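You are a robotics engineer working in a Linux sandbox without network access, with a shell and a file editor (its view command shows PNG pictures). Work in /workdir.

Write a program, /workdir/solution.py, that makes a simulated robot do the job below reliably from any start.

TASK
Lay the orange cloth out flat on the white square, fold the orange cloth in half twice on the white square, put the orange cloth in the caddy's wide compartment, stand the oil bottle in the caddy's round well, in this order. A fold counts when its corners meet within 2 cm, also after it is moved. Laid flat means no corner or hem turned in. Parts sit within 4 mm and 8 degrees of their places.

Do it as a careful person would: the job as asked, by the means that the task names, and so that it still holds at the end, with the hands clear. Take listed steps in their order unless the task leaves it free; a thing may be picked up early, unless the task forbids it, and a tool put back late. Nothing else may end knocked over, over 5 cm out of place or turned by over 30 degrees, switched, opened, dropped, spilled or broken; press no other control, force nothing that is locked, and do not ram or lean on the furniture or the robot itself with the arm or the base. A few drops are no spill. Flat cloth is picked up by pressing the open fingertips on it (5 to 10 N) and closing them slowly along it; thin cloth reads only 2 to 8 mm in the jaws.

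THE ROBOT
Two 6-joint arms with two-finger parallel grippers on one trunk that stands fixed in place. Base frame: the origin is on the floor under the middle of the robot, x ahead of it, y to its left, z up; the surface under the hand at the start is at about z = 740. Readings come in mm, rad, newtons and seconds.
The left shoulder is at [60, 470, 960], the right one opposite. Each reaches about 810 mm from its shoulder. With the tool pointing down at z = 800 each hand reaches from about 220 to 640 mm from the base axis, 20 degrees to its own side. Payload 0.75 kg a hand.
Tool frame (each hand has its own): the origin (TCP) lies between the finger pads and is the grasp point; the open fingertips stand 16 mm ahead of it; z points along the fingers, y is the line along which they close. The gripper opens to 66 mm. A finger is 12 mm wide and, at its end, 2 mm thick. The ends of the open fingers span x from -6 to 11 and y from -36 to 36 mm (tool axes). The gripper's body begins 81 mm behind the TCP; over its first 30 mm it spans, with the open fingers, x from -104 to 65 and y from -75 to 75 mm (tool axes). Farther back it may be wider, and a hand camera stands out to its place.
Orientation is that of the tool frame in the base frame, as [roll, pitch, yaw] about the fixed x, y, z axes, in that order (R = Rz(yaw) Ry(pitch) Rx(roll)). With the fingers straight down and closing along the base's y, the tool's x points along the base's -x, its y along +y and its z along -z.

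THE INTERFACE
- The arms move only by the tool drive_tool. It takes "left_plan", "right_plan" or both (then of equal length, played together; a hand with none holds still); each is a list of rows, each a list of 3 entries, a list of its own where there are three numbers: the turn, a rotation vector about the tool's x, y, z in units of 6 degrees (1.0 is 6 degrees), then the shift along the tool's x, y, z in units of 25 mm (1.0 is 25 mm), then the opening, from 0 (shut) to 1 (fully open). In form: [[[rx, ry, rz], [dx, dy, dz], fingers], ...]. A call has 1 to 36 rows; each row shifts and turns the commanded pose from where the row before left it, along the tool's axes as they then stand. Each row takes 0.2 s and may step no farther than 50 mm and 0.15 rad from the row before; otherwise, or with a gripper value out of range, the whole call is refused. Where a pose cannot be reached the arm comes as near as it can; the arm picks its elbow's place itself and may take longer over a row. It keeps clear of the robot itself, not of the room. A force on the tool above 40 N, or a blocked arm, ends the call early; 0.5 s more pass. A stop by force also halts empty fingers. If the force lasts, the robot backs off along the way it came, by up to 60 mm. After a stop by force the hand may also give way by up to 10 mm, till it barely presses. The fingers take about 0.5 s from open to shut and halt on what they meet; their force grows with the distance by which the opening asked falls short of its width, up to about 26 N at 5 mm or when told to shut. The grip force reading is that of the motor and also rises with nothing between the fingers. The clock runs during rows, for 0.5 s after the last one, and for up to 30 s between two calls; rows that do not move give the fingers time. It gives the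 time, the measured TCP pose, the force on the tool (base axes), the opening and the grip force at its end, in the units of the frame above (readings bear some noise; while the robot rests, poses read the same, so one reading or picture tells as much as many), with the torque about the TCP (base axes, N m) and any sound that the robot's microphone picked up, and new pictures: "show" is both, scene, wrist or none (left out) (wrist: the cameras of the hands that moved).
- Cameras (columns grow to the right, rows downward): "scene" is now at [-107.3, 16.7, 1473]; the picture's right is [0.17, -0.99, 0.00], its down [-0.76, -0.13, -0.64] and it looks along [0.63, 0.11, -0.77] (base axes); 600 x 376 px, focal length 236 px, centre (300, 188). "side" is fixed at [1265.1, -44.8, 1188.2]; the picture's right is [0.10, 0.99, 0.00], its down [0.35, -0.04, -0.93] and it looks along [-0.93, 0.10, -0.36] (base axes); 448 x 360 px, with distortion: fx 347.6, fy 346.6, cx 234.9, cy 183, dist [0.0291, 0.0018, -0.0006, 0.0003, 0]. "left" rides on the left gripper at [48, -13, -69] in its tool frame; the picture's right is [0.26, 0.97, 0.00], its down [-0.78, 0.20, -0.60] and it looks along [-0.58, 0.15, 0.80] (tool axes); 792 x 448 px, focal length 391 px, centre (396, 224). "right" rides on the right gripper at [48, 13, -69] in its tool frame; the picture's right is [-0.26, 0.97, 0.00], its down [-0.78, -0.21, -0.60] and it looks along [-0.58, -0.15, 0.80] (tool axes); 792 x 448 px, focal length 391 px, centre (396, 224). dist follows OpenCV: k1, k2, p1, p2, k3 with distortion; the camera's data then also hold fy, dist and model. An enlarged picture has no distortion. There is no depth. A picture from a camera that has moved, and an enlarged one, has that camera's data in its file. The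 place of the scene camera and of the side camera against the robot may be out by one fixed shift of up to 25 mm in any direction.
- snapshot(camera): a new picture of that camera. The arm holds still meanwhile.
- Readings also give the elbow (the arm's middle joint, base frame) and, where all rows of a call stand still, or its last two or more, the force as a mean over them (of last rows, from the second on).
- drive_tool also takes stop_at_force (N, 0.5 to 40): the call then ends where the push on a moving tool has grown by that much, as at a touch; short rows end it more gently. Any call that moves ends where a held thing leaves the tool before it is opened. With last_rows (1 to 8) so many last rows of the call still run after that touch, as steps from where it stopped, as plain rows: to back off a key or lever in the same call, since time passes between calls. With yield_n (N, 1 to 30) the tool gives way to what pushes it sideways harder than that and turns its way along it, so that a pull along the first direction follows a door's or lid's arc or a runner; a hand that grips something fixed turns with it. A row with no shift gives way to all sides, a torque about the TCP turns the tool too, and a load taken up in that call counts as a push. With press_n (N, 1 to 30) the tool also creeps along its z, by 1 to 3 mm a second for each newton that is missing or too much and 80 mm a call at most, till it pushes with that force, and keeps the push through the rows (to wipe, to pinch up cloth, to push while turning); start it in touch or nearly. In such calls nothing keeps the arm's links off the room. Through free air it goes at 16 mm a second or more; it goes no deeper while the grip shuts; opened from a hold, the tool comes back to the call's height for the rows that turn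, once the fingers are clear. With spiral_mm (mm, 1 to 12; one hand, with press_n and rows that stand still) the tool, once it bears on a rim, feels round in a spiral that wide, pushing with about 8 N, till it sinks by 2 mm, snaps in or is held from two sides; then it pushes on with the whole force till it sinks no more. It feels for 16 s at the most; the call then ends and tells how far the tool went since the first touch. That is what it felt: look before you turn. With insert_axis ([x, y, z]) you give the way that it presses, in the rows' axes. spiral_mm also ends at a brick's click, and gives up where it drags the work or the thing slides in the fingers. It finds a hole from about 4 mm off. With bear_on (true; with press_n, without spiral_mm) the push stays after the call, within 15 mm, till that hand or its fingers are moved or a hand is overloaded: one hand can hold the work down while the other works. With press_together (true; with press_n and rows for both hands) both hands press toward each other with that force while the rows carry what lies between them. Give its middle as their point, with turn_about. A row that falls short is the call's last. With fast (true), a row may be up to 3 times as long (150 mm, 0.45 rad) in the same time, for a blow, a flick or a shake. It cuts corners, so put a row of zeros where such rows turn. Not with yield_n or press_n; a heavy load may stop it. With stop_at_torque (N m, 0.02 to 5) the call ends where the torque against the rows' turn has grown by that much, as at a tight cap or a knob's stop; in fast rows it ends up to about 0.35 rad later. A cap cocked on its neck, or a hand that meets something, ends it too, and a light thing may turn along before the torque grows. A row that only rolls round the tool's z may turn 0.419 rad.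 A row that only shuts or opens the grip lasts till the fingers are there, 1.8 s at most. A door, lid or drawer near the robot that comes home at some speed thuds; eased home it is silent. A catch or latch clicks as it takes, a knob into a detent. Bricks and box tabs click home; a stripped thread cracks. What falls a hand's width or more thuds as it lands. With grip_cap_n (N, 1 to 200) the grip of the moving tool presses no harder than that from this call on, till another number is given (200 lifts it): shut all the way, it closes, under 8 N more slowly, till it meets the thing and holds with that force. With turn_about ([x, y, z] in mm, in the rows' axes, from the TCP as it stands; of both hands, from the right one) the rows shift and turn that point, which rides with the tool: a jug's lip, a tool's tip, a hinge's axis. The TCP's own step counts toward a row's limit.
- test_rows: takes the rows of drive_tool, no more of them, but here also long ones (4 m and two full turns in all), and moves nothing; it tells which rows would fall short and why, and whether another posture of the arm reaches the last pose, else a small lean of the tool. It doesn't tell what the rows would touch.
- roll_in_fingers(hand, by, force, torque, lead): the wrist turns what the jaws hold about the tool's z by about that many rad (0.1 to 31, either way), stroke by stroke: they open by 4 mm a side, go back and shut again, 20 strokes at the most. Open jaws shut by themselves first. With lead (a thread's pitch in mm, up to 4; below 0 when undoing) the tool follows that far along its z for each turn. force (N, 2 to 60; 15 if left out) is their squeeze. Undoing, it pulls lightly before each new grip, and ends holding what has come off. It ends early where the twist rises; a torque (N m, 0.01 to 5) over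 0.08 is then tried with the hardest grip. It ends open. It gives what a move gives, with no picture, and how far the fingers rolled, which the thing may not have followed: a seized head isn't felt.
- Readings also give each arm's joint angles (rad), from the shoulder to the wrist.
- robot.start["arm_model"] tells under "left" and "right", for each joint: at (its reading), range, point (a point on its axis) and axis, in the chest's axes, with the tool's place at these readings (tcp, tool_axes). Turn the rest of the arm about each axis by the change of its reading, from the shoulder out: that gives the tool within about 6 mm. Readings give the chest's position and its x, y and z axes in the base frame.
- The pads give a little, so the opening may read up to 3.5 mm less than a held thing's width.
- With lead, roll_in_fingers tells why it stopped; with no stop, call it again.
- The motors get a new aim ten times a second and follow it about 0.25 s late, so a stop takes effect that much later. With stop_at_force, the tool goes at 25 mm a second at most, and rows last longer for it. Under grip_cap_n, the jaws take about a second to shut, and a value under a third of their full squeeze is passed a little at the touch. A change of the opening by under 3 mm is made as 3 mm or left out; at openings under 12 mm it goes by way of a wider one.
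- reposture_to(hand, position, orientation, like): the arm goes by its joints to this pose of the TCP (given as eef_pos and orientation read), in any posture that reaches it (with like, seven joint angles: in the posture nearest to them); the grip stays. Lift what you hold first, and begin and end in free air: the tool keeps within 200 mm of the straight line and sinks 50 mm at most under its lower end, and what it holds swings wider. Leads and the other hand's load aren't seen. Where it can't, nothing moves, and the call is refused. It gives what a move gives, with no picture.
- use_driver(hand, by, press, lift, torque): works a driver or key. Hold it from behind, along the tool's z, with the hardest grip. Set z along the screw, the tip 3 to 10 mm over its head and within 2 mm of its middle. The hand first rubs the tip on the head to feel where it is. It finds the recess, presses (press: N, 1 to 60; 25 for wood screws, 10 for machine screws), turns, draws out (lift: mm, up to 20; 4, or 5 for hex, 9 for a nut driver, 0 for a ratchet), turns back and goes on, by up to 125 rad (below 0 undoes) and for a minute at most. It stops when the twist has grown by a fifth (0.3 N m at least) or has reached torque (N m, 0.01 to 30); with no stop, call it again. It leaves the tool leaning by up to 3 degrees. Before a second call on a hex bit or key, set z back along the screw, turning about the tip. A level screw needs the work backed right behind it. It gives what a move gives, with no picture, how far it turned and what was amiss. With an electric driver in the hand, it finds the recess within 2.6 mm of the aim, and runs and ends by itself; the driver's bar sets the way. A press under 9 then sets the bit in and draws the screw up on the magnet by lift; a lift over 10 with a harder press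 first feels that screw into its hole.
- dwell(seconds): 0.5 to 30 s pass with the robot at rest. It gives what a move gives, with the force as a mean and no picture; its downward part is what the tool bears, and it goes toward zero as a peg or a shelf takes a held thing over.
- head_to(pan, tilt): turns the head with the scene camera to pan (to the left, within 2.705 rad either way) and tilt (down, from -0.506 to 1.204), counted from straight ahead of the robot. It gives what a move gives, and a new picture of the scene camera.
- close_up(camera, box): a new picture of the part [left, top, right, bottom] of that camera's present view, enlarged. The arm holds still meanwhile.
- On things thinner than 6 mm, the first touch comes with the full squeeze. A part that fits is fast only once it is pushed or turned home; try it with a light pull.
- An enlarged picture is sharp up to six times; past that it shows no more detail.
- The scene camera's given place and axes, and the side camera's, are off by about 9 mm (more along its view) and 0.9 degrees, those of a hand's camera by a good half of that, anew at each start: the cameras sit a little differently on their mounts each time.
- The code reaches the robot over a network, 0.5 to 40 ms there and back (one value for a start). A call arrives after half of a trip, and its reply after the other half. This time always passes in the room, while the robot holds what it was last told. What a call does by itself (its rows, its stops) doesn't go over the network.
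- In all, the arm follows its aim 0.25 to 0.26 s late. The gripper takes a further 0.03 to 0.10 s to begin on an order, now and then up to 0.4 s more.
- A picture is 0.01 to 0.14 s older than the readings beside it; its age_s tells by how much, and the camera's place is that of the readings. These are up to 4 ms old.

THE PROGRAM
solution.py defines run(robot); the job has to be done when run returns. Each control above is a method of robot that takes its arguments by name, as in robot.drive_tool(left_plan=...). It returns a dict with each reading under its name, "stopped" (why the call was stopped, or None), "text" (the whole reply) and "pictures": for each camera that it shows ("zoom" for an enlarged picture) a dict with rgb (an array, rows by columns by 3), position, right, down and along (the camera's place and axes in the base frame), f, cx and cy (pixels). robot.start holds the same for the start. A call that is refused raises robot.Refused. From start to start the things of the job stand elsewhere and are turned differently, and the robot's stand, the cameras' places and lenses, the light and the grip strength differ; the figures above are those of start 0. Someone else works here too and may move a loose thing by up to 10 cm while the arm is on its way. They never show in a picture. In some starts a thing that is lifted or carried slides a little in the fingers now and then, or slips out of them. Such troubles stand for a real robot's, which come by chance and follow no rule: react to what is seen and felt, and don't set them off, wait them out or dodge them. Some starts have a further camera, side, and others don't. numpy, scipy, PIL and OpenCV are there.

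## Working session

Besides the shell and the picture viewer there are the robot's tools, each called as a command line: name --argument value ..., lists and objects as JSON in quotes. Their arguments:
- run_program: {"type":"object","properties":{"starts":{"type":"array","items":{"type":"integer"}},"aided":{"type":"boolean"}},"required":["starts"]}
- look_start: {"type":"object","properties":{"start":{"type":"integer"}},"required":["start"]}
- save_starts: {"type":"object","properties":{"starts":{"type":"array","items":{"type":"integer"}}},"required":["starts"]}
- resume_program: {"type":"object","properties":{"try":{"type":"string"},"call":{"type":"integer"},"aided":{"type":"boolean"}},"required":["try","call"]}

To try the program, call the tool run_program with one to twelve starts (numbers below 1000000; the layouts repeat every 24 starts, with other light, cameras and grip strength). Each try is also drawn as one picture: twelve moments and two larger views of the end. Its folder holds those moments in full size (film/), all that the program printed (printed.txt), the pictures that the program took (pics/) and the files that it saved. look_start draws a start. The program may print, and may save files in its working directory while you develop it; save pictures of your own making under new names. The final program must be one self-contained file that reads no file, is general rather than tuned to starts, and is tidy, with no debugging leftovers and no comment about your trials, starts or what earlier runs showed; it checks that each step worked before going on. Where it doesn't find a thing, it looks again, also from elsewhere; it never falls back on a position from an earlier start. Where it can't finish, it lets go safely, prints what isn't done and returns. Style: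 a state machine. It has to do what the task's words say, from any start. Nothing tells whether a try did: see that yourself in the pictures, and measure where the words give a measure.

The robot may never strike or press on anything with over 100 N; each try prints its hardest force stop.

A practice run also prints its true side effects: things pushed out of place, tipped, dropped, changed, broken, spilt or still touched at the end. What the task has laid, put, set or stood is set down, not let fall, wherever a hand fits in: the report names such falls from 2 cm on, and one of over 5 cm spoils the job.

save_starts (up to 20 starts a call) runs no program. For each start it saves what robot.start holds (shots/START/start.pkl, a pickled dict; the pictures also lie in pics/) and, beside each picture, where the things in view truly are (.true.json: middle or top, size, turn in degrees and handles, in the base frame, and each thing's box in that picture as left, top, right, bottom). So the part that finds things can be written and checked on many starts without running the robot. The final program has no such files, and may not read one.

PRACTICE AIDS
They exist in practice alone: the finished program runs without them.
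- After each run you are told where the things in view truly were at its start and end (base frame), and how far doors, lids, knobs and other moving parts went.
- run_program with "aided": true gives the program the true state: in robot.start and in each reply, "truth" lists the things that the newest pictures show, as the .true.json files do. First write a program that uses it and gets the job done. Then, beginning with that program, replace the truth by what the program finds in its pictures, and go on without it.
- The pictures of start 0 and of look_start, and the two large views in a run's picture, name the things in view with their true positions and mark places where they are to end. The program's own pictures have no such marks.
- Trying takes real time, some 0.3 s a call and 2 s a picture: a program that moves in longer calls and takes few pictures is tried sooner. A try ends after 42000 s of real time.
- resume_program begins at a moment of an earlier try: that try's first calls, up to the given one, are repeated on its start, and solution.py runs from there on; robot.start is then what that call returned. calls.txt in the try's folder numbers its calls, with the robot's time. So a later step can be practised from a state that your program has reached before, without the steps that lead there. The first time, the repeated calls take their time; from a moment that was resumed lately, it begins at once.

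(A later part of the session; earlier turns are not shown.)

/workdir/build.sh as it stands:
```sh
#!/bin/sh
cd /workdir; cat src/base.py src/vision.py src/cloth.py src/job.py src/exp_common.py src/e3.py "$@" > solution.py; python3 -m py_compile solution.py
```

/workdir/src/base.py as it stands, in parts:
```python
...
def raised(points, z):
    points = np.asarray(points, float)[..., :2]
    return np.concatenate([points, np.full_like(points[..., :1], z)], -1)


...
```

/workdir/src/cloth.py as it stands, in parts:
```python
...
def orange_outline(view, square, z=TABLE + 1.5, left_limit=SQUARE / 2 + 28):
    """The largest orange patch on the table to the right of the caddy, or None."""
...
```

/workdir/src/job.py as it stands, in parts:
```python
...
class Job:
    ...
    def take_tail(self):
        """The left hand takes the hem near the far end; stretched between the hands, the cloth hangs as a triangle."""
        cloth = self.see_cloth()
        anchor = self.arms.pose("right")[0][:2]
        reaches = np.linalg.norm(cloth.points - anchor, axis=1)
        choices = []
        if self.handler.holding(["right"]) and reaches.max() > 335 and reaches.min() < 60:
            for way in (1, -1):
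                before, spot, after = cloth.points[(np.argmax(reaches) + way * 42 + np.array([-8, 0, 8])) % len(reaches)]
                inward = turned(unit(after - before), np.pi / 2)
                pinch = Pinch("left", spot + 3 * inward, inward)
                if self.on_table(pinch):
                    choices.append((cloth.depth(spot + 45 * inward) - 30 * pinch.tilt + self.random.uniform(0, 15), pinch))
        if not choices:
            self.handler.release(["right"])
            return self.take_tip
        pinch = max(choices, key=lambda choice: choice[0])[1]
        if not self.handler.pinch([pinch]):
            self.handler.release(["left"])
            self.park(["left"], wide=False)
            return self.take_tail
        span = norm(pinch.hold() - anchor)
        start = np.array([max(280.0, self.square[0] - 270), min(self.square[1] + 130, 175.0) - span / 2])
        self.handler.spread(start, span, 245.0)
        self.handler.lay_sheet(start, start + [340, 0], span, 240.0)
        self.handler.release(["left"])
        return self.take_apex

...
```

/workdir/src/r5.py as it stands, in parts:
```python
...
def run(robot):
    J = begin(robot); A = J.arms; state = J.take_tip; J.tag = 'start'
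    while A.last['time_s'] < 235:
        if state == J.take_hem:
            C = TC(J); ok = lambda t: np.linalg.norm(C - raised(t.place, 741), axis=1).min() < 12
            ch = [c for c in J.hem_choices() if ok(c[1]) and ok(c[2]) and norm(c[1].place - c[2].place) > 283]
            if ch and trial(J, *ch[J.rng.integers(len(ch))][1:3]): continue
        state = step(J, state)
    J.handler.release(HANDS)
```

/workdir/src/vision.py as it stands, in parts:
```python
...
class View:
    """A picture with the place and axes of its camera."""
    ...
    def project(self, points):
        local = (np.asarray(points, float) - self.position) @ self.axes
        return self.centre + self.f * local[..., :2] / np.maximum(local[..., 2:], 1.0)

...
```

```bash
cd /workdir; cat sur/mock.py
```

```text
# local mock of the robot interface (my own stand-in physics), for smoke tests only
import sys, os; sys.path.insert(0,'/workdir/sur')
from rec import *
Z=np.array([0,0,740.])
class Refused(Exception): pass
class Mock:
    Refused=Refused
    def __init__(m,seed,S=None,flat=False):
        rng=m.rng=np.random.default_rng(seed); m.S=np.array(S or [(450,60),(500,10),(500,110),(400,10),(600,10),(500,-90),(550,60)][seed%7],float)
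        s=m.s=Sim(tc=.01,n=14,young=3e3,visc=1.5,mu=.8,mut=.8)
        if not flat: heap(s,rng)
        to=m.S if flat else np.array([m.S[0]-40,m.S[1]-370]); s.d.qpos.reshape(-1,3)[:,:2]+=(to-s.P[:,:2].mean(0))/1000; mujoco.mj_forward(s.m,s.d)
        m.t=0; m.idle=0; m.cmd={h:(np.array([300+rng.uniform(0,30),SIDE[h]*200,1050.]),attitude()) for h in HANDS}; m.w={h:66. for h in HANDS}; m.held={h:False for h in HANDS}; m.open={h:[] for h in HANDS}
        m.pan,m.tilt=0,.85; m.start=m.reply({'scene':m.scene()}); m.calls=0
    def scene(m,box=(0,0,600,376)):
        t=m.tilt; l,tp,r,b=box; k=min(600/(r-l),376/(b-tp)); W,H=int((r-l)*k),int((b-tp)*k)
        return m.render(np.array([-107,0,1473.]),np.array([0,-1,0.]),np.array([-np.sin(t),0,-np.cos(t)]),np.array([np.cos(t),0,-np.sin(t)]),236*k,(300-l)*k,(188-tp)*k,W,H)
    def wrist(m,h):
        p,R=m.cmd[h]; g=SIDE[h]; B=np.array([[.26*g,.97,0],[-.78,.2*g,-.6],[-.58,.15*g,.8]]); u,_,v=np.linalg.svd(B); B=u@v@R.T
        return m.render(p+R@[48,-13*g,-69],*B,391,396,224,792,448)
    def render(m,pos,right,down,along,f,cx,cy,W,H):
        B=np.array([right,down,along]); im=np.full((H,W,3),120,np.uint8)
        def poly(P,c,n=1):
            P=np.concatenate([np.linspace(a,b,n,endpoint=False) for a,b in zip(P,np.roll(P,-1,0))]) if n>1 else P
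            Q=(P-pos)@B.T; Q=Q[Q[:,2]>15]
            if len(Q)>2: cv2.fillConvexPoly(im,cv2.convexHull(((Q[:,:2]/Q[:,2:]*f+[cx-.5,cy-.5])*8).astype(np.int32)),c,cv2.LINE_AA,3)
        poly(raised(rectangle(m.S+[30,60],(760,1300)),740),(160,135,110),30); poly(raised(rectangle(m.S,380),740),(195,195,195),30)
        P=m.s.P+Z; T=P[m.s.tri]; n=np.cross(T[:,1]-T[:,0],T[:,2]-T[:,0]); n=np.abs(n[:,2])/np.linalg.norm(n,axis=1)
        for k in np.argsort(-np.linalg.norm(T.mean(1)-pos,axis=1)): poly(T[k],(np.array([175,115,50])*(.75+.25*n[k])).tolist())
        poly(raised(rectangle(np.array([50,0.]),(244,1200)),833),(60,60,70),30)
        return dict(rgb=im,position=pos,right=right,down=down,along=along,f=f,cx=cx,cy=cy)
    def reply(m,pics=None,text=''):
        r=dict(time_s=m.t,stopped=None,text=text,pictures=pics or {})
        for h in HANDS:
            p,R=m.cmd[h]; p=p+max(0,740.5+9*norm(R[:2,2])-(p+16*R[:,2])[2])*UP
            r.update({h+'_eef_pos':p.tolist(),h+'_orientation':Rotation.from_matrix(R).as_euler('xyz').tolist(),h+'_contact_force':[0,0,0],h+'_grip_width':max(m.w[h],2.*m.held[h]),h+'_grip_force':0})
        r['truth']=[dict(name='orange cloth',own_corners=(m.s.corners()+Z).round().tolist(),lies_open=round(outline(m.s).area/9e4,2) if pics else 0,top_z=round(m.s.P[:,2].max()+740)),dict(name='white square',top=[*m.S,740])]
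        return r
    def tip(m,h): p,R=m.cmd[h]; t=p+16*R[:,2]-Z; t[2]=max(t[2],1); return t
    def step(m,T):
        m.t+=T; g={h[0]:(m.tip(h)+m.off[h],) for h in HANDS if m.held[h]}; m.idle=0 if g else m.idle+T
        if m.idle<1: m.s.go(T,**g)
    off={}
    def drive_tool(m,left_plan=None,right_plan=None,show=None,fast=False,**o):
        plans={h:p for h,p in (('left',left_plan),('right',right_plan)) if p is not None}; n={len(p) for p in plans.values()}; text=''; m.calls+=1
        assert len(n)==1 and 1<=min(n)<=36
        for k in range(min(n)):
            for h,p in plans.items():
                r,d,f=p[k]; r=np.radians(6)*np.array(r); d=25*np.array(d); assert 0<=f<=1 and norm(r)<=.15*(1+2*fast) and norm(d)<=50*(1+2*fast)
                P,R=m.cmd[h]; P,R=P+R@d,R@spin(r); tip=P+16*R[:,2]
                if extension(h,tip,R)>596: text='out of reach'; print('MOCK out of reach',h,tip.round()); break
                if abs(wrist_bend(h,tip,R))<.12: print('MOCK singular',h,tip.round())
                m.cmd[h]=(P,R); w=f*66
                if w>12: m.open[h]=(m.open[h]+[(m.tip(h),w)] if w<m.w[h] else [(m.tip(h),w)])[-5:]
                if w<8 and m.w[h]>=8:
                    c,ww=m.open[h][0] if m.open[h] else (m.tip(h),20); q=(m.s.P-raised(c,m.tip(h)[2]))@R; cost=np.maximum(np.abs(q[:,0])/13,np.abs(q[:,1])/(ww/2+5))+(q[:,2]>14)*9+(q[:,2]<-60)*9
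                    idx=np.flatnonzero(cost<max(1,min(cost.min()+.01,1.4)))
                    if len(idx):
                        m.s.grab(h[0],idx); m.held[h]=True; m.off[h]=2*UP; E=m.s.e0+'lr'.index(h[0])*m.s.n**2+idx; m.s.m.eq_data[E,3:6]*=.5
                if w>=8 and m.held[h]: m.s.drop(h[0]); m.held[h]=False
                m.w[h]=w
            if text: break
            m.step(.2)
        m.step(.5)
        return m.reply({h:m.wrist(h) for h in plans} if show=='wrist' else None,text)
    def dwell(m,seconds): m.step(seconds); return m.reply()
    def head_to(m,pan,tilt): m.tilt=tilt; return m.reply({'scene':m.scene()})
    def snapshot(m,camera): return m.reply({camera:m.scene() if camera=='scene' else m.wrist(camera)})
    def close_up(m,camera,box): return m.reply({'zoom':m.scene(box)})
if __name__=='__main__':
    import importlib.util
    seed=int(sys.argv[1]); d=f'/workdir/sur/out{seed}'; os.system(f'rm -rf {d}; mkdir -p {d}'); os.chdir(d)
    spec=importlib.util.spec_from_file_location('sol','/workdir/solution.py'); sol=importlib.util.module_from_spec(spec); spec.loader.exec_module(sol)
    m=Mock(seed,flat='flat' in sys.argv)
    def cal(J): J.park(); J.eyes.turn_head(0,.85); J.square=m.S.copy(); return True
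    sol.Job.calibrate=cal; sol.run(m); print('done',seed,m.t,m.calls)
```

```bash
cd /workdir; sed -i "s/state = J.take_tip; J.tag = 'start'/state = J.survey; J.tag = 'start'/" src/r5.py; sed -i 's/reaches.max() > 335/reaches.max() > 320/' src/job.py; ./build.sh src/r5.py; sed -i 's/< 235:/< 60:/' solution.py; time python3 sur/mock.py 1 flat | tail; cut -c1-400 sur/out1/log.txt | tail -20
```

```text
done 1 75.60000000000038 44
## survey 1.9
LOOK survey area 1.00 [[350, -140, 742], [350, 160, 741], [650, 160, 741], [650, -140, 741]] 1.0 {'top_z': 746}
down     t=6.1 real=1 | l at[647.  149.7 745.7] lag[-0. -0.  6.] F[0 0 0] w30.0 off[0. 0. 0.] | r at[ 624.7 -123.4  744.8] lag[0.  0.  6.9] F[0 0 0] w44.0 off[0. 0. 0.]
LOOK trial area 1.00 [[355, -145, 741], [357, 155, 741], [657, 152, 741], [632, -124, 739]] 1.0 {'top_z': 745}
TRIAL {"h": "left", "rows": 3, "stretch": 4.0, "un": 1, "geo": "hem", "op": 30.0, "inset": -5.0, "shift": 0.0, "roll": 3.0, "press": 9.0, "tilt": 0.62, "askew": 0.0, "k": 2, "x": 648.66, "down_w": 30.0, "down_F": 0, "down_off": [0.0, 0.01], "down_roll": 3.0, "shut_w": 2.0, "shut_F": 0, "shut_off": [0.0, 0.01], "shut_roll": 3.0, "lift_w": 2.0, "lift_z": 57.0, "str_w": 2.0, "str_z": 47.0, "span": 3.
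TRIAL {"h": "right", "rows": 3, "stretch": 4.0, "un": 1, "geo": "norm", "op": 44.0, "inset": 7.0, "shift": 0.0, "roll": 0.0, "press": 9.0, "tilt": 0.5, "askew": 0.52, "k": 3, "x": 649.91, "down_w": 44.0, "down_F": 0, "down_off": [0.0, 0.0], "down_roll": 0.0, "shut_w": 2.0, "shut_F": 0, "shut_off": [0.0, 0.0], "shut_roll": 0.0, "lift_w": 2.0, "lift_z": 36.0, "str_w": 2.0, "str_z": 25.0, "span": 3.9
down     t=19.6 real=4 | l at[373.7 143.  741. ] lag[ 0.  -0.   3.5] F[0 0 0] w44.0 off[0.  0.  0.5] | r at[ 378.7 -132.7  741. ] lag[ 0.  -0.   9.4] F[0 0 0] w58.0 off[0.  0.  0.5]
LOOK trial area 0.95 [[352, -134, 742], [367, 153, 741], [669, 142, 741], [629, -134, 741]] 0.95 {'top_z': 763}
TRIAL {"h": "left", "rows": 3, "stretch": -10.0, "un": 1, "geo": "norm", "op": 44.0, "inset": -5.0, "shift": 1.0, "roll": 3.0, "press": 3.0, "tilt": 0.0, "askew": 0.0, "k": 1, "x": 356.82, "down_w": 44.0, "down_F": 0, "down_off": [0.0, 0.47], "down_roll": 3.0, "shut_w": 2.0, "shut_F": 0, "shut_off": [22.0, 0.47], "shut_roll": 3.0, "lift_w": 2.0, "lift_z": 57.0, "str_w": 2.0, "str_z": 47.0, "span":
TRIAL {"h": "right", "rows": 3, "stretch": -10.0, "un": 1, "geo": "norm", "op": 58.0, "inset": -5.0, "shift": 0.0, "roll": -3.0, "press": 9.0, "tilt": 0.0, "askew": 0.0, "k": 0, "x": 354.6, "down_w": 58.0, "down_F": 0, "down_off": [0.0, 0.47], "down_roll": -3.0, "shut_w": 2.0, "shut_F": 0, "shut_off": [0.0, 0.47], "shut_roll": -3.0, "lift_w": 2.0, "lift_z": 57.0, "str_w": 2.0, "str_z": 47.0, "span
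down     t=33.9 real=7 | l at[394.8 138.7 740.5] lag[ 0. -0.  3.] F[0 0 0] w44.0 off[0. 0. 0.] | r at[ 362.3 -112.1  740.5] lag[0. 0. 9.] F[0 0 0] w58.0 off[ 0. -0.  0.]
LOOK trial area 1.00 [[343, -124, 741], [382, 174, 741], [679, 135, 741], [621, -137, 742]] 1.0 {'top_z': 746}
TRIAL {"h": "left", "rows": 10, "stretch": 18.0, "un": 1, "geo": "norm", "op": 44.0, "inset": 7.0, "shift": 0.0, "roll": 0.0, "press": 3.0, "tilt": 0.0, "askew": 0.0, "k": 1, "x": 366.57, "down_w": 44.0, "down_F": 0, "down_off": [-0.0, 0.0], "down_roll": -0.0, "shut_w": 2.0, "shut_F": 0, "shut_off": [-0.0, 0.0], "shut_roll": -0.0, "lift_w": 2.0, "lift_z": 23.0, "str_w": 2.0, "str_z": 14.0, "span":
TRIAL {"h": "right", "rows": 10, "stretch": 18.0, "un": 1, "geo": "hem", "op": 58.0, "inset": -5.0, "shift": 1.0, "roll": 0.0, "press": 9.0, "tilt": 0.0, "askew": 0.0, "k": 0, "x": 349.42, "down_w": 58.0, "down_F": 0, "down_off": [-0.0, 0.0], "down_roll": 0.0, "shut_w": 2.0, "shut_F": 0, "shut_off": [29.0, 0.0], "shut_roll": 0.0, "lift_w": 2.0, "lift_z": 46.0, "str_w": 2.0, "str_z": 27.0, "span": 
LOOK trial area 1.00 [[335, -110, 741], [403, 160, 743], [680, 136, 742], [612, -133, 740]] 1.0 {'top_z': 746}
TRIAL {"h": "left", "rows": 3, "stretch": -10.0, "un": 0, "geo": "tip", "op": 30.0, "inset": -5.0, "shift": 1.0, "roll": 0.0, "press": 3.0, "tilt": 0.0, "askew": 0.0, "k": 1, "x": 381.17, "down_w": 30.0, "down_F": 0, "down_off": [0.0, 0.0], "down_roll": -0.0, "shut_w": 2.0, "shut_F": 0, "shut_off": [15.0, 0.0], "shut_roll": -0.0, "lift_w": 2.0, "lift_z": 57.0, "str_w": 2.0, "str_z": 47.0, "span": 
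TRIAL {"h": "right", "rows": 3, "stretch": -10.0, "un": 0, "geo": "hem", "op": 44.0, "inset": 7.0, "shift": 1.0, "roll": 3.0, "press": 3.0, "tilt": 0.0, "askew": 0.0, "k": 0, "x": 340.53, "down_w": 44.0, "down_F": 0, "down_off": [-0.0, 0.47], "down_roll": 3.0, "shut_w": 2.0, "shut_F": 0, "shut_off": [22.0, 0.47], "shut_roll": 3.0, "lift_w": 2.0, "lift_z": 34.0, "str_w": 2.0, "str_z": 25.0, "span":
## take_hem 55.20000000000015
down     t=60.4 real=12 | l at[414.8 156.8 740.5] lag[ 0. -0.  5.] F[0 0 0] w44.0 off[0. 0. 0.] | r at[354.3 -92.1 740.5] lag[0. 0. 5.] F[0 0 0] w44.0 off[ 0. -0.  0.]
shut     t=62.5 real=13 | l at[419.7 135.3 740.5] lag[ 0. -0.  5.] F[0 0 0] w2.0 off[  4.9 -21.4   0. ] | r at[372.2 -79.4 740.5] lag[ 0. -0.  5.] F[0 0 0] w2.0 off[18.  12.7  0. ]
real	0m18.914s
user	0m18.703s
sys	0m0.231s
```

```bash
cd /workdir; cat vz.py ms.sh; ls runs; ls runs/007_start10; cat runs/007_start10/calls.txt | tail -30
```

```text
import sys,pickle,cv2,numpy as np
ims=[]
for f in sys.argv[2:]:
    d=pickle.load(open(f,'rb')); im=cv2.resize(d['rgb'][...,::-1],None,fx=1.5,fy=1.5,interpolation=cv2.INTER_CUBIC)
    cv2.putText(im,f[5:],(3,14),0,.5,(0,255,255),1); ims.append(im)
c=int(sys.argv[1]); h=max(i.shape[0] for i in ims); w=max(i.shape[1] for i in ims)
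W=np.zeros((h*((len(ims)+c-1)//c),w*c,3),np.uint8)
for k,i in enumerate(ims): W[k//c*h:k//c*h+i.shape[0],k%c*w:k%c*w+i.shape[1]]=i
cv2.imwrite('pics/m.png',W)
#!/bin/sh
# ms.sh RUN START... : one strip per start of the table looks
cd /workdir; r=$1; shift; python3 - $r "$@" <<'P'
import sys,glob,cv2,numpy as np,os
r=sys.argv[1]; ims=[]; C=int(os.environ.get('C',7)); w=1820//C; h=int(w*.66); pat=os.environ.get('P','free held end').split()
for k in sys.argv[2:]:
    fs=[f for f in sorted(glob.glob(f'runs/{r}_start{k}/[aw]*.jpg'),key=lambda f:os.path.basename(f)[1:]) if any('_'+p in os.path.basename(f) for p in pat)]
    for f in fs:
        i=cv2.imread(f); q=min(w/i.shape[1],h/i.shape[0]); i=cv2.resize(i,None,fx=q,fy=q,interpolation=cv2.INTER_AREA); t=np.zeros((h,w,3),np.uint8); t[:min(h,i.shape[0]),:min(w,i.shape[1])]=i[:h,:w]
        cv2.putText(t,k+':'+os.path.basename(f)[1:-4],(2,11),0,.42,(255,0,0),1); ims.append(t)
    while len(ims)%C and not os.environ.get('T'): ims.append(np.zeros((h,w,3),np.uint8))
while len(ims)%C: ims.append(np.zeros((h,w,3),np.uint8))
cv2.imwrite(os.environ.get('O','pics/m.png'),np.vstack([np.hstack(ims[i:i+C]) for i in range(0,len(ims),C)]))
P
003_start0
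004_start0
004_start2
004_start5
004_start7
005_start0
005_start10
005_start16
005_start22
005_start3
005_start8
006_start0
006_start10
006_start16
006_start22
006_start3
006_start8
007_start0
007_start1
007_start10
007_start11
007_start13
007_start15
007_start2
007_start23
007_start4
007_start5
007_start8
007_start9
a01_free.jpg
a02_hang.jpg
a03_shaken.jpg
a04_held.jpg
a05_tri.jpg
a06_trishaken.jpg
a07_held.jpg
a08_held.jpg
a09_held.jpg
a10_held.jpg
a11_held.jpg
a12_held.jpg
a13_held.jpg
a14_spread.jpg
a15_free.jpg
a18_spread.jpg
a19_free.jpg
a22_end.jpg
calls.txt
film
film.png
log.txt
pics
printed.txt
solution.py
v01_free.pkl
v02_hang.pkl
v03_shaken.pkl
v04_held.pkl
v05_tri.pkl
v06_trishaken.pkl
v07_held.pkl
v08_held.pkl
v09_held.pkl
v10_held.pkl
v11_held.pkl
v12_held.pkl
v13_held.pkl
v14_spread.pkl
v15_free.pkl
v18_spread.pkl
v19_free.pkl
v22_end.pkl
w16_down_l.jpg
w16_down_r.jpg
w17_shut_l.jpg
w17_shut_r.jpg
w20_down_l.jpg
w20_down_r.jpg
w21_shut_l.jpg
w21_shut_r.jpg
86 140.0 s drive_tool
87 142.7 s drive_tool
88 142.7 s close_up
89 142.8 s close_up
90 146.2 s drive_tool
91 147.4 s drive_tool
92 147.4 s snapshot
93 147.4 s snapshot
94 148.9 s drive_tool
95 149.0 s snapshot
96 149.0 s snapshot
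97 152.7 s drive_tool
98 152.7 s close_up
99 156.7 s drive_tool
100 158.4 s drive_tool
101 162.0 s drive_tool
102 162.1 s close_up
103 162.1 s close_up
104 165.4 s drive_tool
105 167.0 s drive_tool
106 167.0 s snapshot
107 167.1 s snapshot
108 168.6 s drive_tool
109 168.6 s snapshot
110 168.6 s snapshot
111 170.4 s drive_tool
112 171.9 s drive_tool
113 174.7 s drive_tool
114 174.7 s close_up
115 174.8 s close_up
```

```bash
cd /workdir; ./build.sh src/r5.py; cat > an8.py <<'E'
import sys,glob,pickle,os
exec(open('src/base.py').read()+open('src/vision.py').read()+open('src/cloth.py').read())
fs=sys.argv[2:]; ims=[]
for f in fs:
    d=pickle.load(open(f,'rb')); v=View(d); o=orange_outline(v,d['square'])
    im=np.ascontiguousarray(d['rgb'][...,::-1])
    if o: cv2.polylines(im,[v.project(raised(o.points,741.5)).round().astype(np.int32)],True,(255,0,0),1)
    cv2.putText(im,f[5:]+(' %.2f/%.2f'%(o.area/9e4,d['truth']['lies_open']) if o and d['truth'] else ''),(3,14),0,.5,(0,255,255),1); ims.append(im)
c=int(sys.argv[1]); h=max(i.shape[0] for i in ims); w=max(i.shape[1] for i in ims)
W=np.zeros((h*((len(ims)+c-1)//c),w*c,3),np.uint8)
for k,i in enumerate(ims): W[k//c*h:k//c*h+i.shape[0],k%c*w:k%c*w+i.shape[1]]=i
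cv2.imwrite('pics/m.png',W)
E
python3 an8.py 3 $(for s in 0 1 2 4 5 8 9 10 11 13 15 23; do ls runs/007_start$s/v*_free.pkl runs/007_start$s/v*_end.pkl 2>/dev/null| sort | tail -1; done)
```

```text
(no output)
```

View /workdir/pics/m.png

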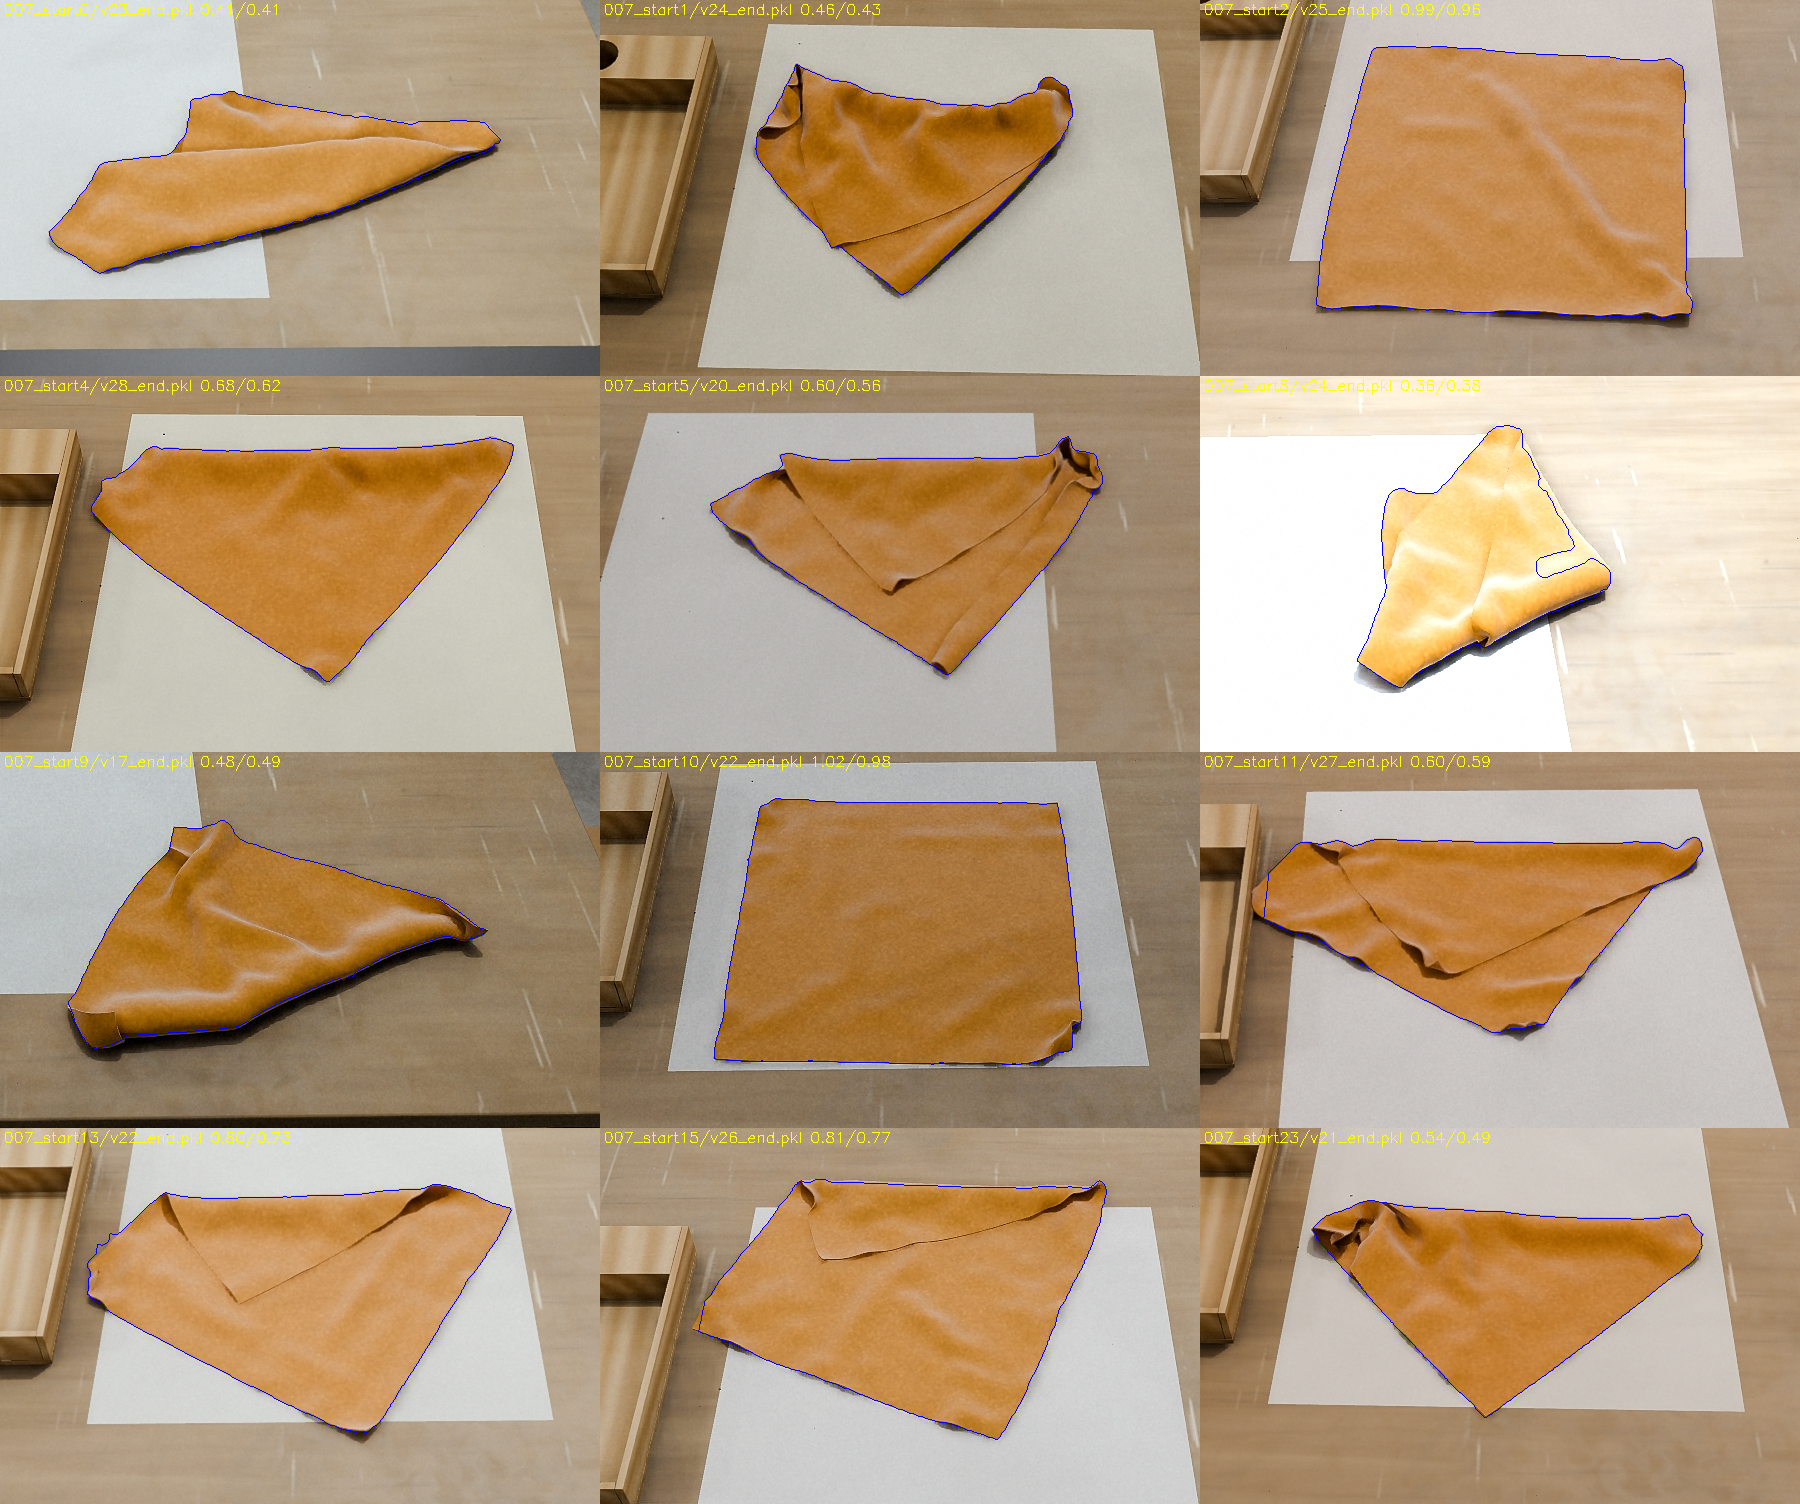

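run_program --starts '[0,1,2,3,4,5,6,7,8,10,11,13]' --aided true

```text
start 0: the program ran to its end; ended at 241 s after 130 calls; force stops 0; side effects: none; picture: runs/008_start0/film.png
truly, at the start (base frame, mm): orange cloth middle [434.0, -340.0, 761.0], its own corners [[487.0, -353.0, 741.0], [456.0, -250.0, 741.0], [454.0, -362.0, 773.0], [384.0, -446.0, 742.0]], 22% lying open; white square top [450.0, 60.0, 740.0], turned -90.0 degrees; caddy's wide compartment top [425.0, 390.0, 746.0], turned -90.0 degrees; brown oil bottle middle [402.0, 564.0, 797.0], turned -81.0 degrees; wooden care caddy middle [450.0, 390.0, 760.0], turned -90.0 degrees
truly, at the end (base frame, mm): orange cloth middle [534.0, 78.0, 748.0], its own corners [[638.0, -23.0, 771.0], [616.0, 110.0, 752.0], [384.0, 128.0, 744.0], [432.0, 63.0, 741.0]], 45% lying open; white square top [450.0, 60.0, 740.0], turned -90.0 degrees; caddy's wide compartment top [425.0, 390.0, 746.0], turned -90.0 degrees; brown oil bottle middle [402.0, 564.0, 797.0], turned -81.0 degrees; wooden care caddy middle [450.0, 390.0, 760.0], turned -90.0 degrees

start 1: the program ran to its end; ended at 239 s after 124 calls; force stops 0; side effects: none; picture: runs/008_start1/film.png
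truly, at the start (base frame, mm): orange cloth middle [444.0, -402.0, 762.0], its own corners [[485.0, -389.0, 741.0], [419.0, -309.0, 741.0], [492.0, -358.0, 742.0], [392.0, -520.0, 743.0]], 21% lying open; white square top [500.0, 10.0, 740.0], turned -90.0 degrees; caddy's wide compartment top [475.0, 340.0, 746.0], turned -90.0 degrees; brown oil bottle middle [453.0, 483.0, 797.0], turned -90.0 degrees
truly, at the end (base frame, mm): orange cloth middle [438.0, 46.0, 746.0], its own corners [[315.0, -105.0, 759.0], [280.0, 115.0, 746.0], [560.0, 87.0, 741.0], [604.0, -41.0, 756.0]], 74% lying open; white square top [500.0, 10.0, 740.0], turned -90.0 degrees; caddy's wide compartment top [475.0, 340.0, 746.0], turned -90.0 degrees; brown oil bottle middle [453.0, 483.0, 797.0], turned -90.0 degrees; wooden care caddy middle [500.0, 340.0, 760.0], turned -90.0 degrees

start 2: the program ran to its end; ended at 248 s after 144 calls; force stops 0; side effects: none; picture: runs/008_start2/film.png
truly, at the start (base frame, mm): orange cloth middle [557.0, -337.0, 762.0], its own corners [[597.0, -345.0, 741.0], [550.0, -238.0, 741.0], [620.0, -320.0, 768.0], [531.0, -443.0, 741.0]], 19% lying open; white square top [550.0, 60.0, 740.0], turned -90.0 degrees; caddy's wide compartment top [525.0, 390.0, 746.0], turned -90.0 degrees; brown oil bottle middle [515.0, 556.0, 797.0], turned -88.0 degrees
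truly, at the end (base frame, mm): orange cloth middle [566.0, 78.0, 743.0], its own corners [[431.0, 239.0, 741.0], [436.0, -29.0, 747.0], [680.0, -77.0, 746.0], [701.0, 187.0, 741.0]], 92% lying open; white square top [550.0, 60.0, 740.0], turned -90.0 degrees; caddy's wide compartment top [525.0, 390.0, 746.0], turned -90.0 degrees; brown oil bottle middle [515.0, 556.0, 797.0], turned -88.0 degrees; wooden care caddy middle [550.0, 390.0, 760.0], turned -90.0 degrees

start 3: the program ran to its end; ended at 247 s after 135 calls; force stops 0; side effects: none; picture: runs/008_start3/film.png
truly, at the start (base frame, mm): orange cloth middle [542.0, -361.0, 761.0], its own corners [[589.0, -368.0, 741.0], [554.0, -260.0, 742.0], [608.0, -356.0, 768.0], [467.0, -448.0, 741.0]], 19% lying open; white square top [500.0, 10.0, 740.0], turned -90.0 degrees; caddy's wide compartment top [475.0, 340.0, 746.0], turned -90.0 degrees; brown oil bottle middle [486.0, 499.0, 797.0], turned -95.0 degrees
truly, at the end (base frame, mm): orange cloth middle [411.0, -190.0, 751.0], its own corners [[320.0, -13.0, 751.0], [432.0, -180.0, 741.0], [442.0, -389.0, 763.0], [387.0, -149.0, 753.0]], 37% lying open; white square top [500.0, 10.0, 740.0], turned -90.0 degrees; caddy's wide compartment top [475.0, 340.0, 746.0], turned -90.0 degrees; brown oil bottle middle [486.0, 499.0, 797.0], turned -95.0 degrees; wooden care caddy middle [500.0, 340.0, 760.0], turned -90.0 degrees

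start 4: the program ran to its end; ended at 241 s after 133 calls; force stops 0; side effects: none; picture: runs/008_start4/film.png
truly, at the start (base frame, mm): orange cloth middle [479.0, -332.0, 763.0], its own corners [[532.0, -323.0, 741.0], [464.0, -260.0, 741.0], [529.0, -320.0, 780.0], [444.0, -459.0, 741.0]], 20% lying open; white square top [450.0, 10.0, 740.0], turned -90.0 degrees; caddy's wide compartment top [425.0, 340.0, 746.0], turned -90.0 degrees; brown oil bottle middle [432.0, 479.0, 797.0], turned -87.0 degrees; wooden care caddy middle [450.0, 340.0, 760.0], turned -90.0 degrees
truly, at the end (base frame, mm): orange cloth middle [597.0, 2.0, 750.0], its own corners [[595.0, -145.0, 768.0], [533.0, -37.0, 741.0], [545.0, 165.0, 753.0], [572.0, 33.0, 746.0]], 34% lying open; white square top [450.0, 10.0, 740.0], turned -90.0 degrees; caddy's wide compartment top [425.0, 340.0, 746.0], turned -90.0 degrees; brown oil bottle middle [432.0, 479.0, 797.0], turned -87.0 degrees; wooden care caddy middle [450.0, 340.0, 760.0], turned -90.0 degrees

start 5: the program crashed; ended at 121 s after 72 calls; force stops 1, the hardest at 40 N; side effects: none; picture: runs/008_start5/film.png
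truly, at the start (base frame, mm): orange cloth middle [519.0, -290.0, 761.0], its own corners [[554.0, -300.0, 741.0], [524.0, -194.0, 744.0], [572.0, -290.0, 769.0], [472.0, -413.0, 741.0]], 21% lying open; white square top [500.0, 110.0, 740.0], turned -90.0 degrees; caddy's wide compartment top [475.0, 440.0, 746.0], turned -90.0 degrees; brown oil bottle middle [514.0, 602.0, 797.0], turned -68.0 degrees; wooden care caddy middle [500.0, 440.0, 760.0], turned -90.0 degrees
truly, at the end (base frame, mm): orange cloth middle [697.0, 155.0, 753.0], its own corners [[610.0, 276.0, 755.0], [623.0, 212.0, 743.0], [711.0, -7.0, 741.0], [719.0, 196.0, 752.0]], 32% lying open; white square top [500.0, 110.0, 740.0], turned -90.0 degrees; caddy's wide compartment top [475.0, 440.0, 746.0], turned -90.0 degrees; brown oil bottle middle [514.0, 602.0, 797.0], turned -68.0 degrees; wooden care caddy middle [500.0, 440.0, 760.0], turned -90.0 degrees
Traceback (most recent call last):
  File "solution.py", line 1011, in run
    state = step(J, state)
  File "solution.py", line 965, in step
    J.tag = state.__name__; print('##', J.tag, J.arms.last['time_s']); return state()
                                                                              ~~~~~^^
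  File "solution.py", line 795, in take_tip
    if not self.handler.pinch([max(choices, key=lambda choice: choice[0])[1]]):
                               ~~~^^^^^^^^^^^^^^^^^^^^^^^^^^^^^^^^^^^^^^^
ValueError: max() iterable argument is empty

start 6: the program ran to its end; ended at 240 s after 130 calls; force stops 0; side effects: none; picture: runs/008_start6/film.png
truly, at the start (base frame, mm): orange cloth middle [511.0, -379.0, 759.0], its own corners [[560.0, -370.0, 741.0], [484.0, -304.0, 741.0], [477.0, -313.0, 806.0], [458.0, -516.0, 741.0]], 25% lying open; white square top [500.0, 10.0, 740.0], turned -90.0 degrees; caddy's wide compartment top [475.0, 340.0, 746.0], turned -90.0 degrees; brown oil bottle middle [506.0, 508.0, 797.0], turned -90.0 degrees
truly, at the end (base frame, mm): orange cloth middle [392.0, -227.0, 754.0], its own corners [[324.0, -98.0, 741.0], [437.0, -156.0, 755.0], [431.0, -339.0, 766.0], [347.0, -212.0, 741.0]], 31% lying open; white square top [500.0, 10.0, 740.0], turned -90.0 degrees; caddy's wide compartment top [475.0, 340.0, 746.0], turned -90.0 degrees; brown oil bottle middle [506.0, 508.0, 797.0], turned -90.0 degrees; wooden care caddy middle [500.0, 340.0, 760.0], turned -90.0 degrees

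start 7: the program ran to its end; ended at 252 s after 135 calls; force stops 0; side effects: none; picture: runs/008_start7/film.png
truly, at the start (base frame, mm): orange cloth middle [457.0, -335.0, 760.0], its own corners [[511.0, -348.0, 741.0], [453.0, -252.0, 742.0], [395.0, -275.0, 799.0], [393.0, -444.0, 741.0]], 25% lying open; white square top [450.0, 60.0, 740.0], turned -90.0 degrees; caddy's wide compartment top [425.0, 390.0, 746.0], turned -90.0 degrees; brown oil bottle middle [419.0, 572.0, 797.0], turned -117.0 degrees; wooden care caddy middle [450.0, 390.0, 760.0], turned -90.0 degrees
truly, at the end (base frame, mm): orange cloth middle [395.0, -185.0, 752.0], its own corners [[388.0, 9.0, 754.0], [421.0, -192.0, 746.0], [457.0, -343.0, 757.0], [311.0, -155.0, 750.0]], 28% lying open; white square top [450.0, 60.0, 740.0], turned -90.0 degrees; caddy's wide compartment top [425.0, 390.0, 746.0], turned -90.0 degrees; brown oil bottle middle [419.0, 572.0, 797.0], turned -117.0 degrees; wooden care caddy middle [450.0, 390.0, 760.0], turned -90.0 degrees

start 8: the program ran to its end; ended at 247 s after 142 calls; force stops 0; side effects: none; picture: runs/008_start8/film.png
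truly, at the start (base frame, mm): orange cloth middle [425.0, -413.0, 761.0], its own corners [[472.0, -408.0, 741.0], [423.0, -323.0, 741.0], [482.0, -367.0, 764.0], [349.0, -492.0, 742.0]], 20% lying open; white square top [400.0, 10.0, 740.0], turned -90.0 degrees; caddy's wide compartment top [375.0, 340.0, 746.0], turned -90.0 degrees; brown oil bottle middle [348.0, 506.0, 797.0], turned -120.0 degrees; wooden care caddy middle [400.0, 340.0, 760.0], turned -90.0 degrees
truly, at the end (base frame, mm): orange cloth middle [461.0, 34.0, 743.0], its own corners [[601.0, -107.0, 742.0], [323.0, -123.0, 741.0], [312.0, 180.0, 749.0], [580.0, 167.0, 762.0]], 93% lying open; white square top [400.0, 10.0, 740.0], turned -90.0 degrees; caddy's wide compartment top [375.0, 340.0, 746.0], turned -90.0 degrees; brown oil bottle middle [348.0, 506.0, 797.0], turned -120.0 degrees; wooden care caddy middle [400.0, 340.0, 760.0], turned -90.0 degrees

start 10: the program ran to its end; ended at 248 s after 153 calls; force stops 0; side effects: none; picture: runs/008_start10/film.png
truly, at the start (base frame, mm): orange cloth middle [535.0, -362.0, 762.0], its own corners [[576.0, -358.0, 741.0], [517.0, -273.0, 741.0], [608.0, -326.0, 783.0], [471.0, -487.0, 741.0]], 22% lying open; white square top [600.0, 10.0, 740.0], turned -90.0 degrees; caddy's wide compartment top [575.0, 340.0, 746.0], turned -90.0 degrees; brown oil bottle middle [597.0, 520.0, 797.0], turned -93.0 degrees
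truly, at the end (base frame, mm): orange cloth middle [579.0, 32.0, 742.0], its own corners [[713.0, -123.0, 741.0], [703.0, 149.0, 741.0], [441.0, 187.0, 741.0], [425.0, -96.0, 749.0]], 94% lying open; white square top [600.0, 10.0, 740.0], turned -90.0 degrees; caddy's wide compartment top [575.0, 340.0, 746.0], turned -90.0 degrees; brown oil bottle middle [597.0, 520.0, 797.0], turned -93.0 degrees; wooden care caddy middle [600.0, 340.0, 760.0], turned -90.0 degrees

start 11: the program ran to its end; ended at 253 s after 158 calls; force stops 1, the hardest at 40 N; side effects: none; picture: runs/008_start11/film.png
truly, at the start (base frame, mm): orange cloth middle [500.0, -407.0, 759.0], its own corners [[553.0, -402.0, 741.0], [499.0, -300.0, 741.0], [449.0, -411.0, 776.0], [479.0, -518.0, 741.0]], 26% lying open; white square top [500.0, -90.0, 740.0], turned -90.0 degrees; caddy's wide compartment top [475.0, 240.0, 746.0], turned -90.0 degrees; brown oil bottle middle [464.0, 423.0, 797.0], turned -123.0 degrees
truly, at the end (base frame, mm): orange cloth middle [439.0, -91.0, 747.0], its own corners [[310.0, -216.0, 741.0], [590.0, -216.0, 741.0], [523.0, -7.0, 745.0], [328.0, 15.0, 755.0]], 73% lying open; white square top [500.0, -90.0, 740.0], turned -90.0 degrees; caddy's wide compartment top [473.0, 247.0, 746.0], turned -90.0 degrees; brown oil bottle middle [464.0, 423.0, 797.0], turned -123.0 degrees; wooden care caddy middle [498.0, 246.0, 760.0], turned -90.0 degrees

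start 13: the program ran to its end; ended at 237 s after 127 calls; force stops 1, the hardest at 40 N; side effects: none; picture: runs/008_start13/film.png
truly, at the start (base frame, mm): orange cloth middle [493.0, -355.0, 760.0], its own corners [[526.0, -351.0, 741.0], [468.0, -251.0, 741.0], [531.0, -281.0, 757.0], [457.0, -427.0, 773.0]], 24% lying open; white square top [550.0, 10.0, 740.0], turned -90.0 degrees; caddy's wide compartment top [525.0, 340.0, 746.0], turned -90.0 degrees; brown oil bottle middle [532.0, 502.0, 797.0], turned -74.0 degrees; wooden care caddy middle [550.0, 340.0, 760.0], turned -90.0 degrees
truly, at the end (base frame, mm): orange cloth middle [430.0, -17.0, 744.0], its own corners [[543.0, -183.0, 753.0], [587.0, 96.0, 749.0], [299.0, 138.0, 741.0], [324.0, -89.0, 742.0]], 82% lying open; white square top [550.0, 10.0, 740.0], turned -90.0 degrees; caddy's wide compartment top [525.0, 340.0, 746.0], turned -90.0 degrees; brown oil bottle middle [532.0, 502.0, 797.0], turned -74.0 degrees; wooden care caddy middle [550.0, 340.0, 760.0], turned -90.0 degrees
```

```bash
cd /workdir; for s in 0 1 2 3 4 5 6 7 8 10 11 13; do echo "== $s: $(grep -c TRIAL runs/008_start$s/log.txt) trials"; grep -E '^##|^LOOK|STOP|SOUND' runs/008_start$s/log.txt | awk '/^##/{printf " %s", $2} /^LOOK/{printf "(%s)", $4} /STOP/{printf " !"} END{print ""}' | sed 's/take_//g'; done
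```

```text
== 0: 0 trials
 survey(0.25) tip(0.25) tail(0.44) tip(0.46) tail(0.44) tip(0.47) tail(0.42) apex(0.46) survey(0.68) tip(0.69) tail(0.34) apex(0.46) survey(0.65) tip(0.65) tail(0.39) tip(0.39) tail(0.39) apex(0.65)
== 1: 0 trials
 survey(0.23) tip(0.23) tail(0.57) apex(0.36) survey(0.39) tip(0.39) tail(0.43) apex(0.45) survey(0.76) hem survey(0.86) hem survey(0.74) hem survey(0.68) tip(0.68) tail(0.48) apex(0.52)
== 2: 6 trials
 survey(0.23) tip(0.23) tail(0.43) apex(0.66) survey(0.80)(0.81) hem ! ! survey(0.98)(0.99) hem survey(0.95)(0.85) hem ! ! survey(0.96) hem survey(0.89) hem ! ! survey(0.95) hem survey(0.74) hem ! !
== 3: 0 trials
 survey(0.24) tip(0.25) tail(0.43) tip(0.45) tail(0.45) tip(0.46) tail(0.43) apex(0.47) survey(0.49) tip(0.49) tail(0.33) tip(0.34) tail(0.39) tip(0.39) tail(0.55) apex(0.40) tip(0.41) tail(0.41) apex(0.43) tip(0.44)
== 4: 0 trials
 survey(0.27) tip(0.28) tail(0.34) apex(0.63) survey(0.49) tip(0.49) tail(0.39) tip(0.40) tail(0.42) tip(0.44) tail(0.40) apex(0.41) survey(0.46) tip(0.46) tail(0.41) apex(0.29) tip(0.31) tail(0.36) apex(0.35)
== 5: 0 trials
 survey(0.24) tip(0.24) tip(0.23) tail(0.50) apex(0.52) tip(0.53) tail(0.38) apex(0.42) ! ! ! ! survey(0.35) tip !(0.35)
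== 6: 4 trials
 survey(0.28) tip(0.29) tail(0.43) apex(0.49) survey(0.87) hem survey(0.84) hem survey(0.71)(0.73) hem survey(0.98)(1.00) hem survey(0.93) hem survey(1.00) hem survey(0.68) tip(0.69)
== 7: 0 trials
 survey(0.31) tip(0.31) tail(0.47) tip(0.49) tail(0.46) apex(0.34) survey(0.65) tip(0.65) tail(0.54) tip(0.55) tail(0.46) tip(0.48) tail(0.38) apex(0.41) tip(0.42) tail(0.40) tip(0.42) tail(0.39) apex(0.41) tip(0.41)
== 8: 4 trials
 survey(0.16) tip(0.22) tail(0.40) tip(0.43) tail(0.46) tip(0.48) tail(0.46) tip(0.47) tail(0.38) tip(0.40) tail(0.43) apex(0.36) survey(0.54) tip(0.54) tail(0.43) apex(0.50) survey(0.95)(0.91)(0.97)
== 10: 10 trials
 survey(0.23) tip(0.25) tail(0.46) apex(0.58) survey(0.91) hem ! ! survey(0.99)(0.94)(0.71) hem survey(0.81) hem ! ! survey(0.96)(0.99)(0.99) hem survey(0.80) hem ! ! survey(0.96)(0.98)
== 11: 10 trials
 survey(0.30) tip(0.30) tail(0.56) tip(0.57) tail(0.41) apex(0.68) survey(0.90)(0.97)(0.94) hem ! survey(0.89) hem survey(0.83) !(0.86)(0.86)(0.78) hem survey(0.73) hem
== 13: 2 trials
 survey(0.26) tip(0.26) tail(0.36) tip(0.39) tail(0.54) apex(0.63) survey(0.97) hem survey(0.99) hem survey(0.96) hem ! ! survey(0.95) hem survey(0.97) hem ! ! survey(0.96) hem survey(0.93) !(0.90) hem
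```

```bash
cd /workdir; C=8 T=1 P="take survey trial" ./ms.sh 008 0 1 3
```

```text
(no output)
```

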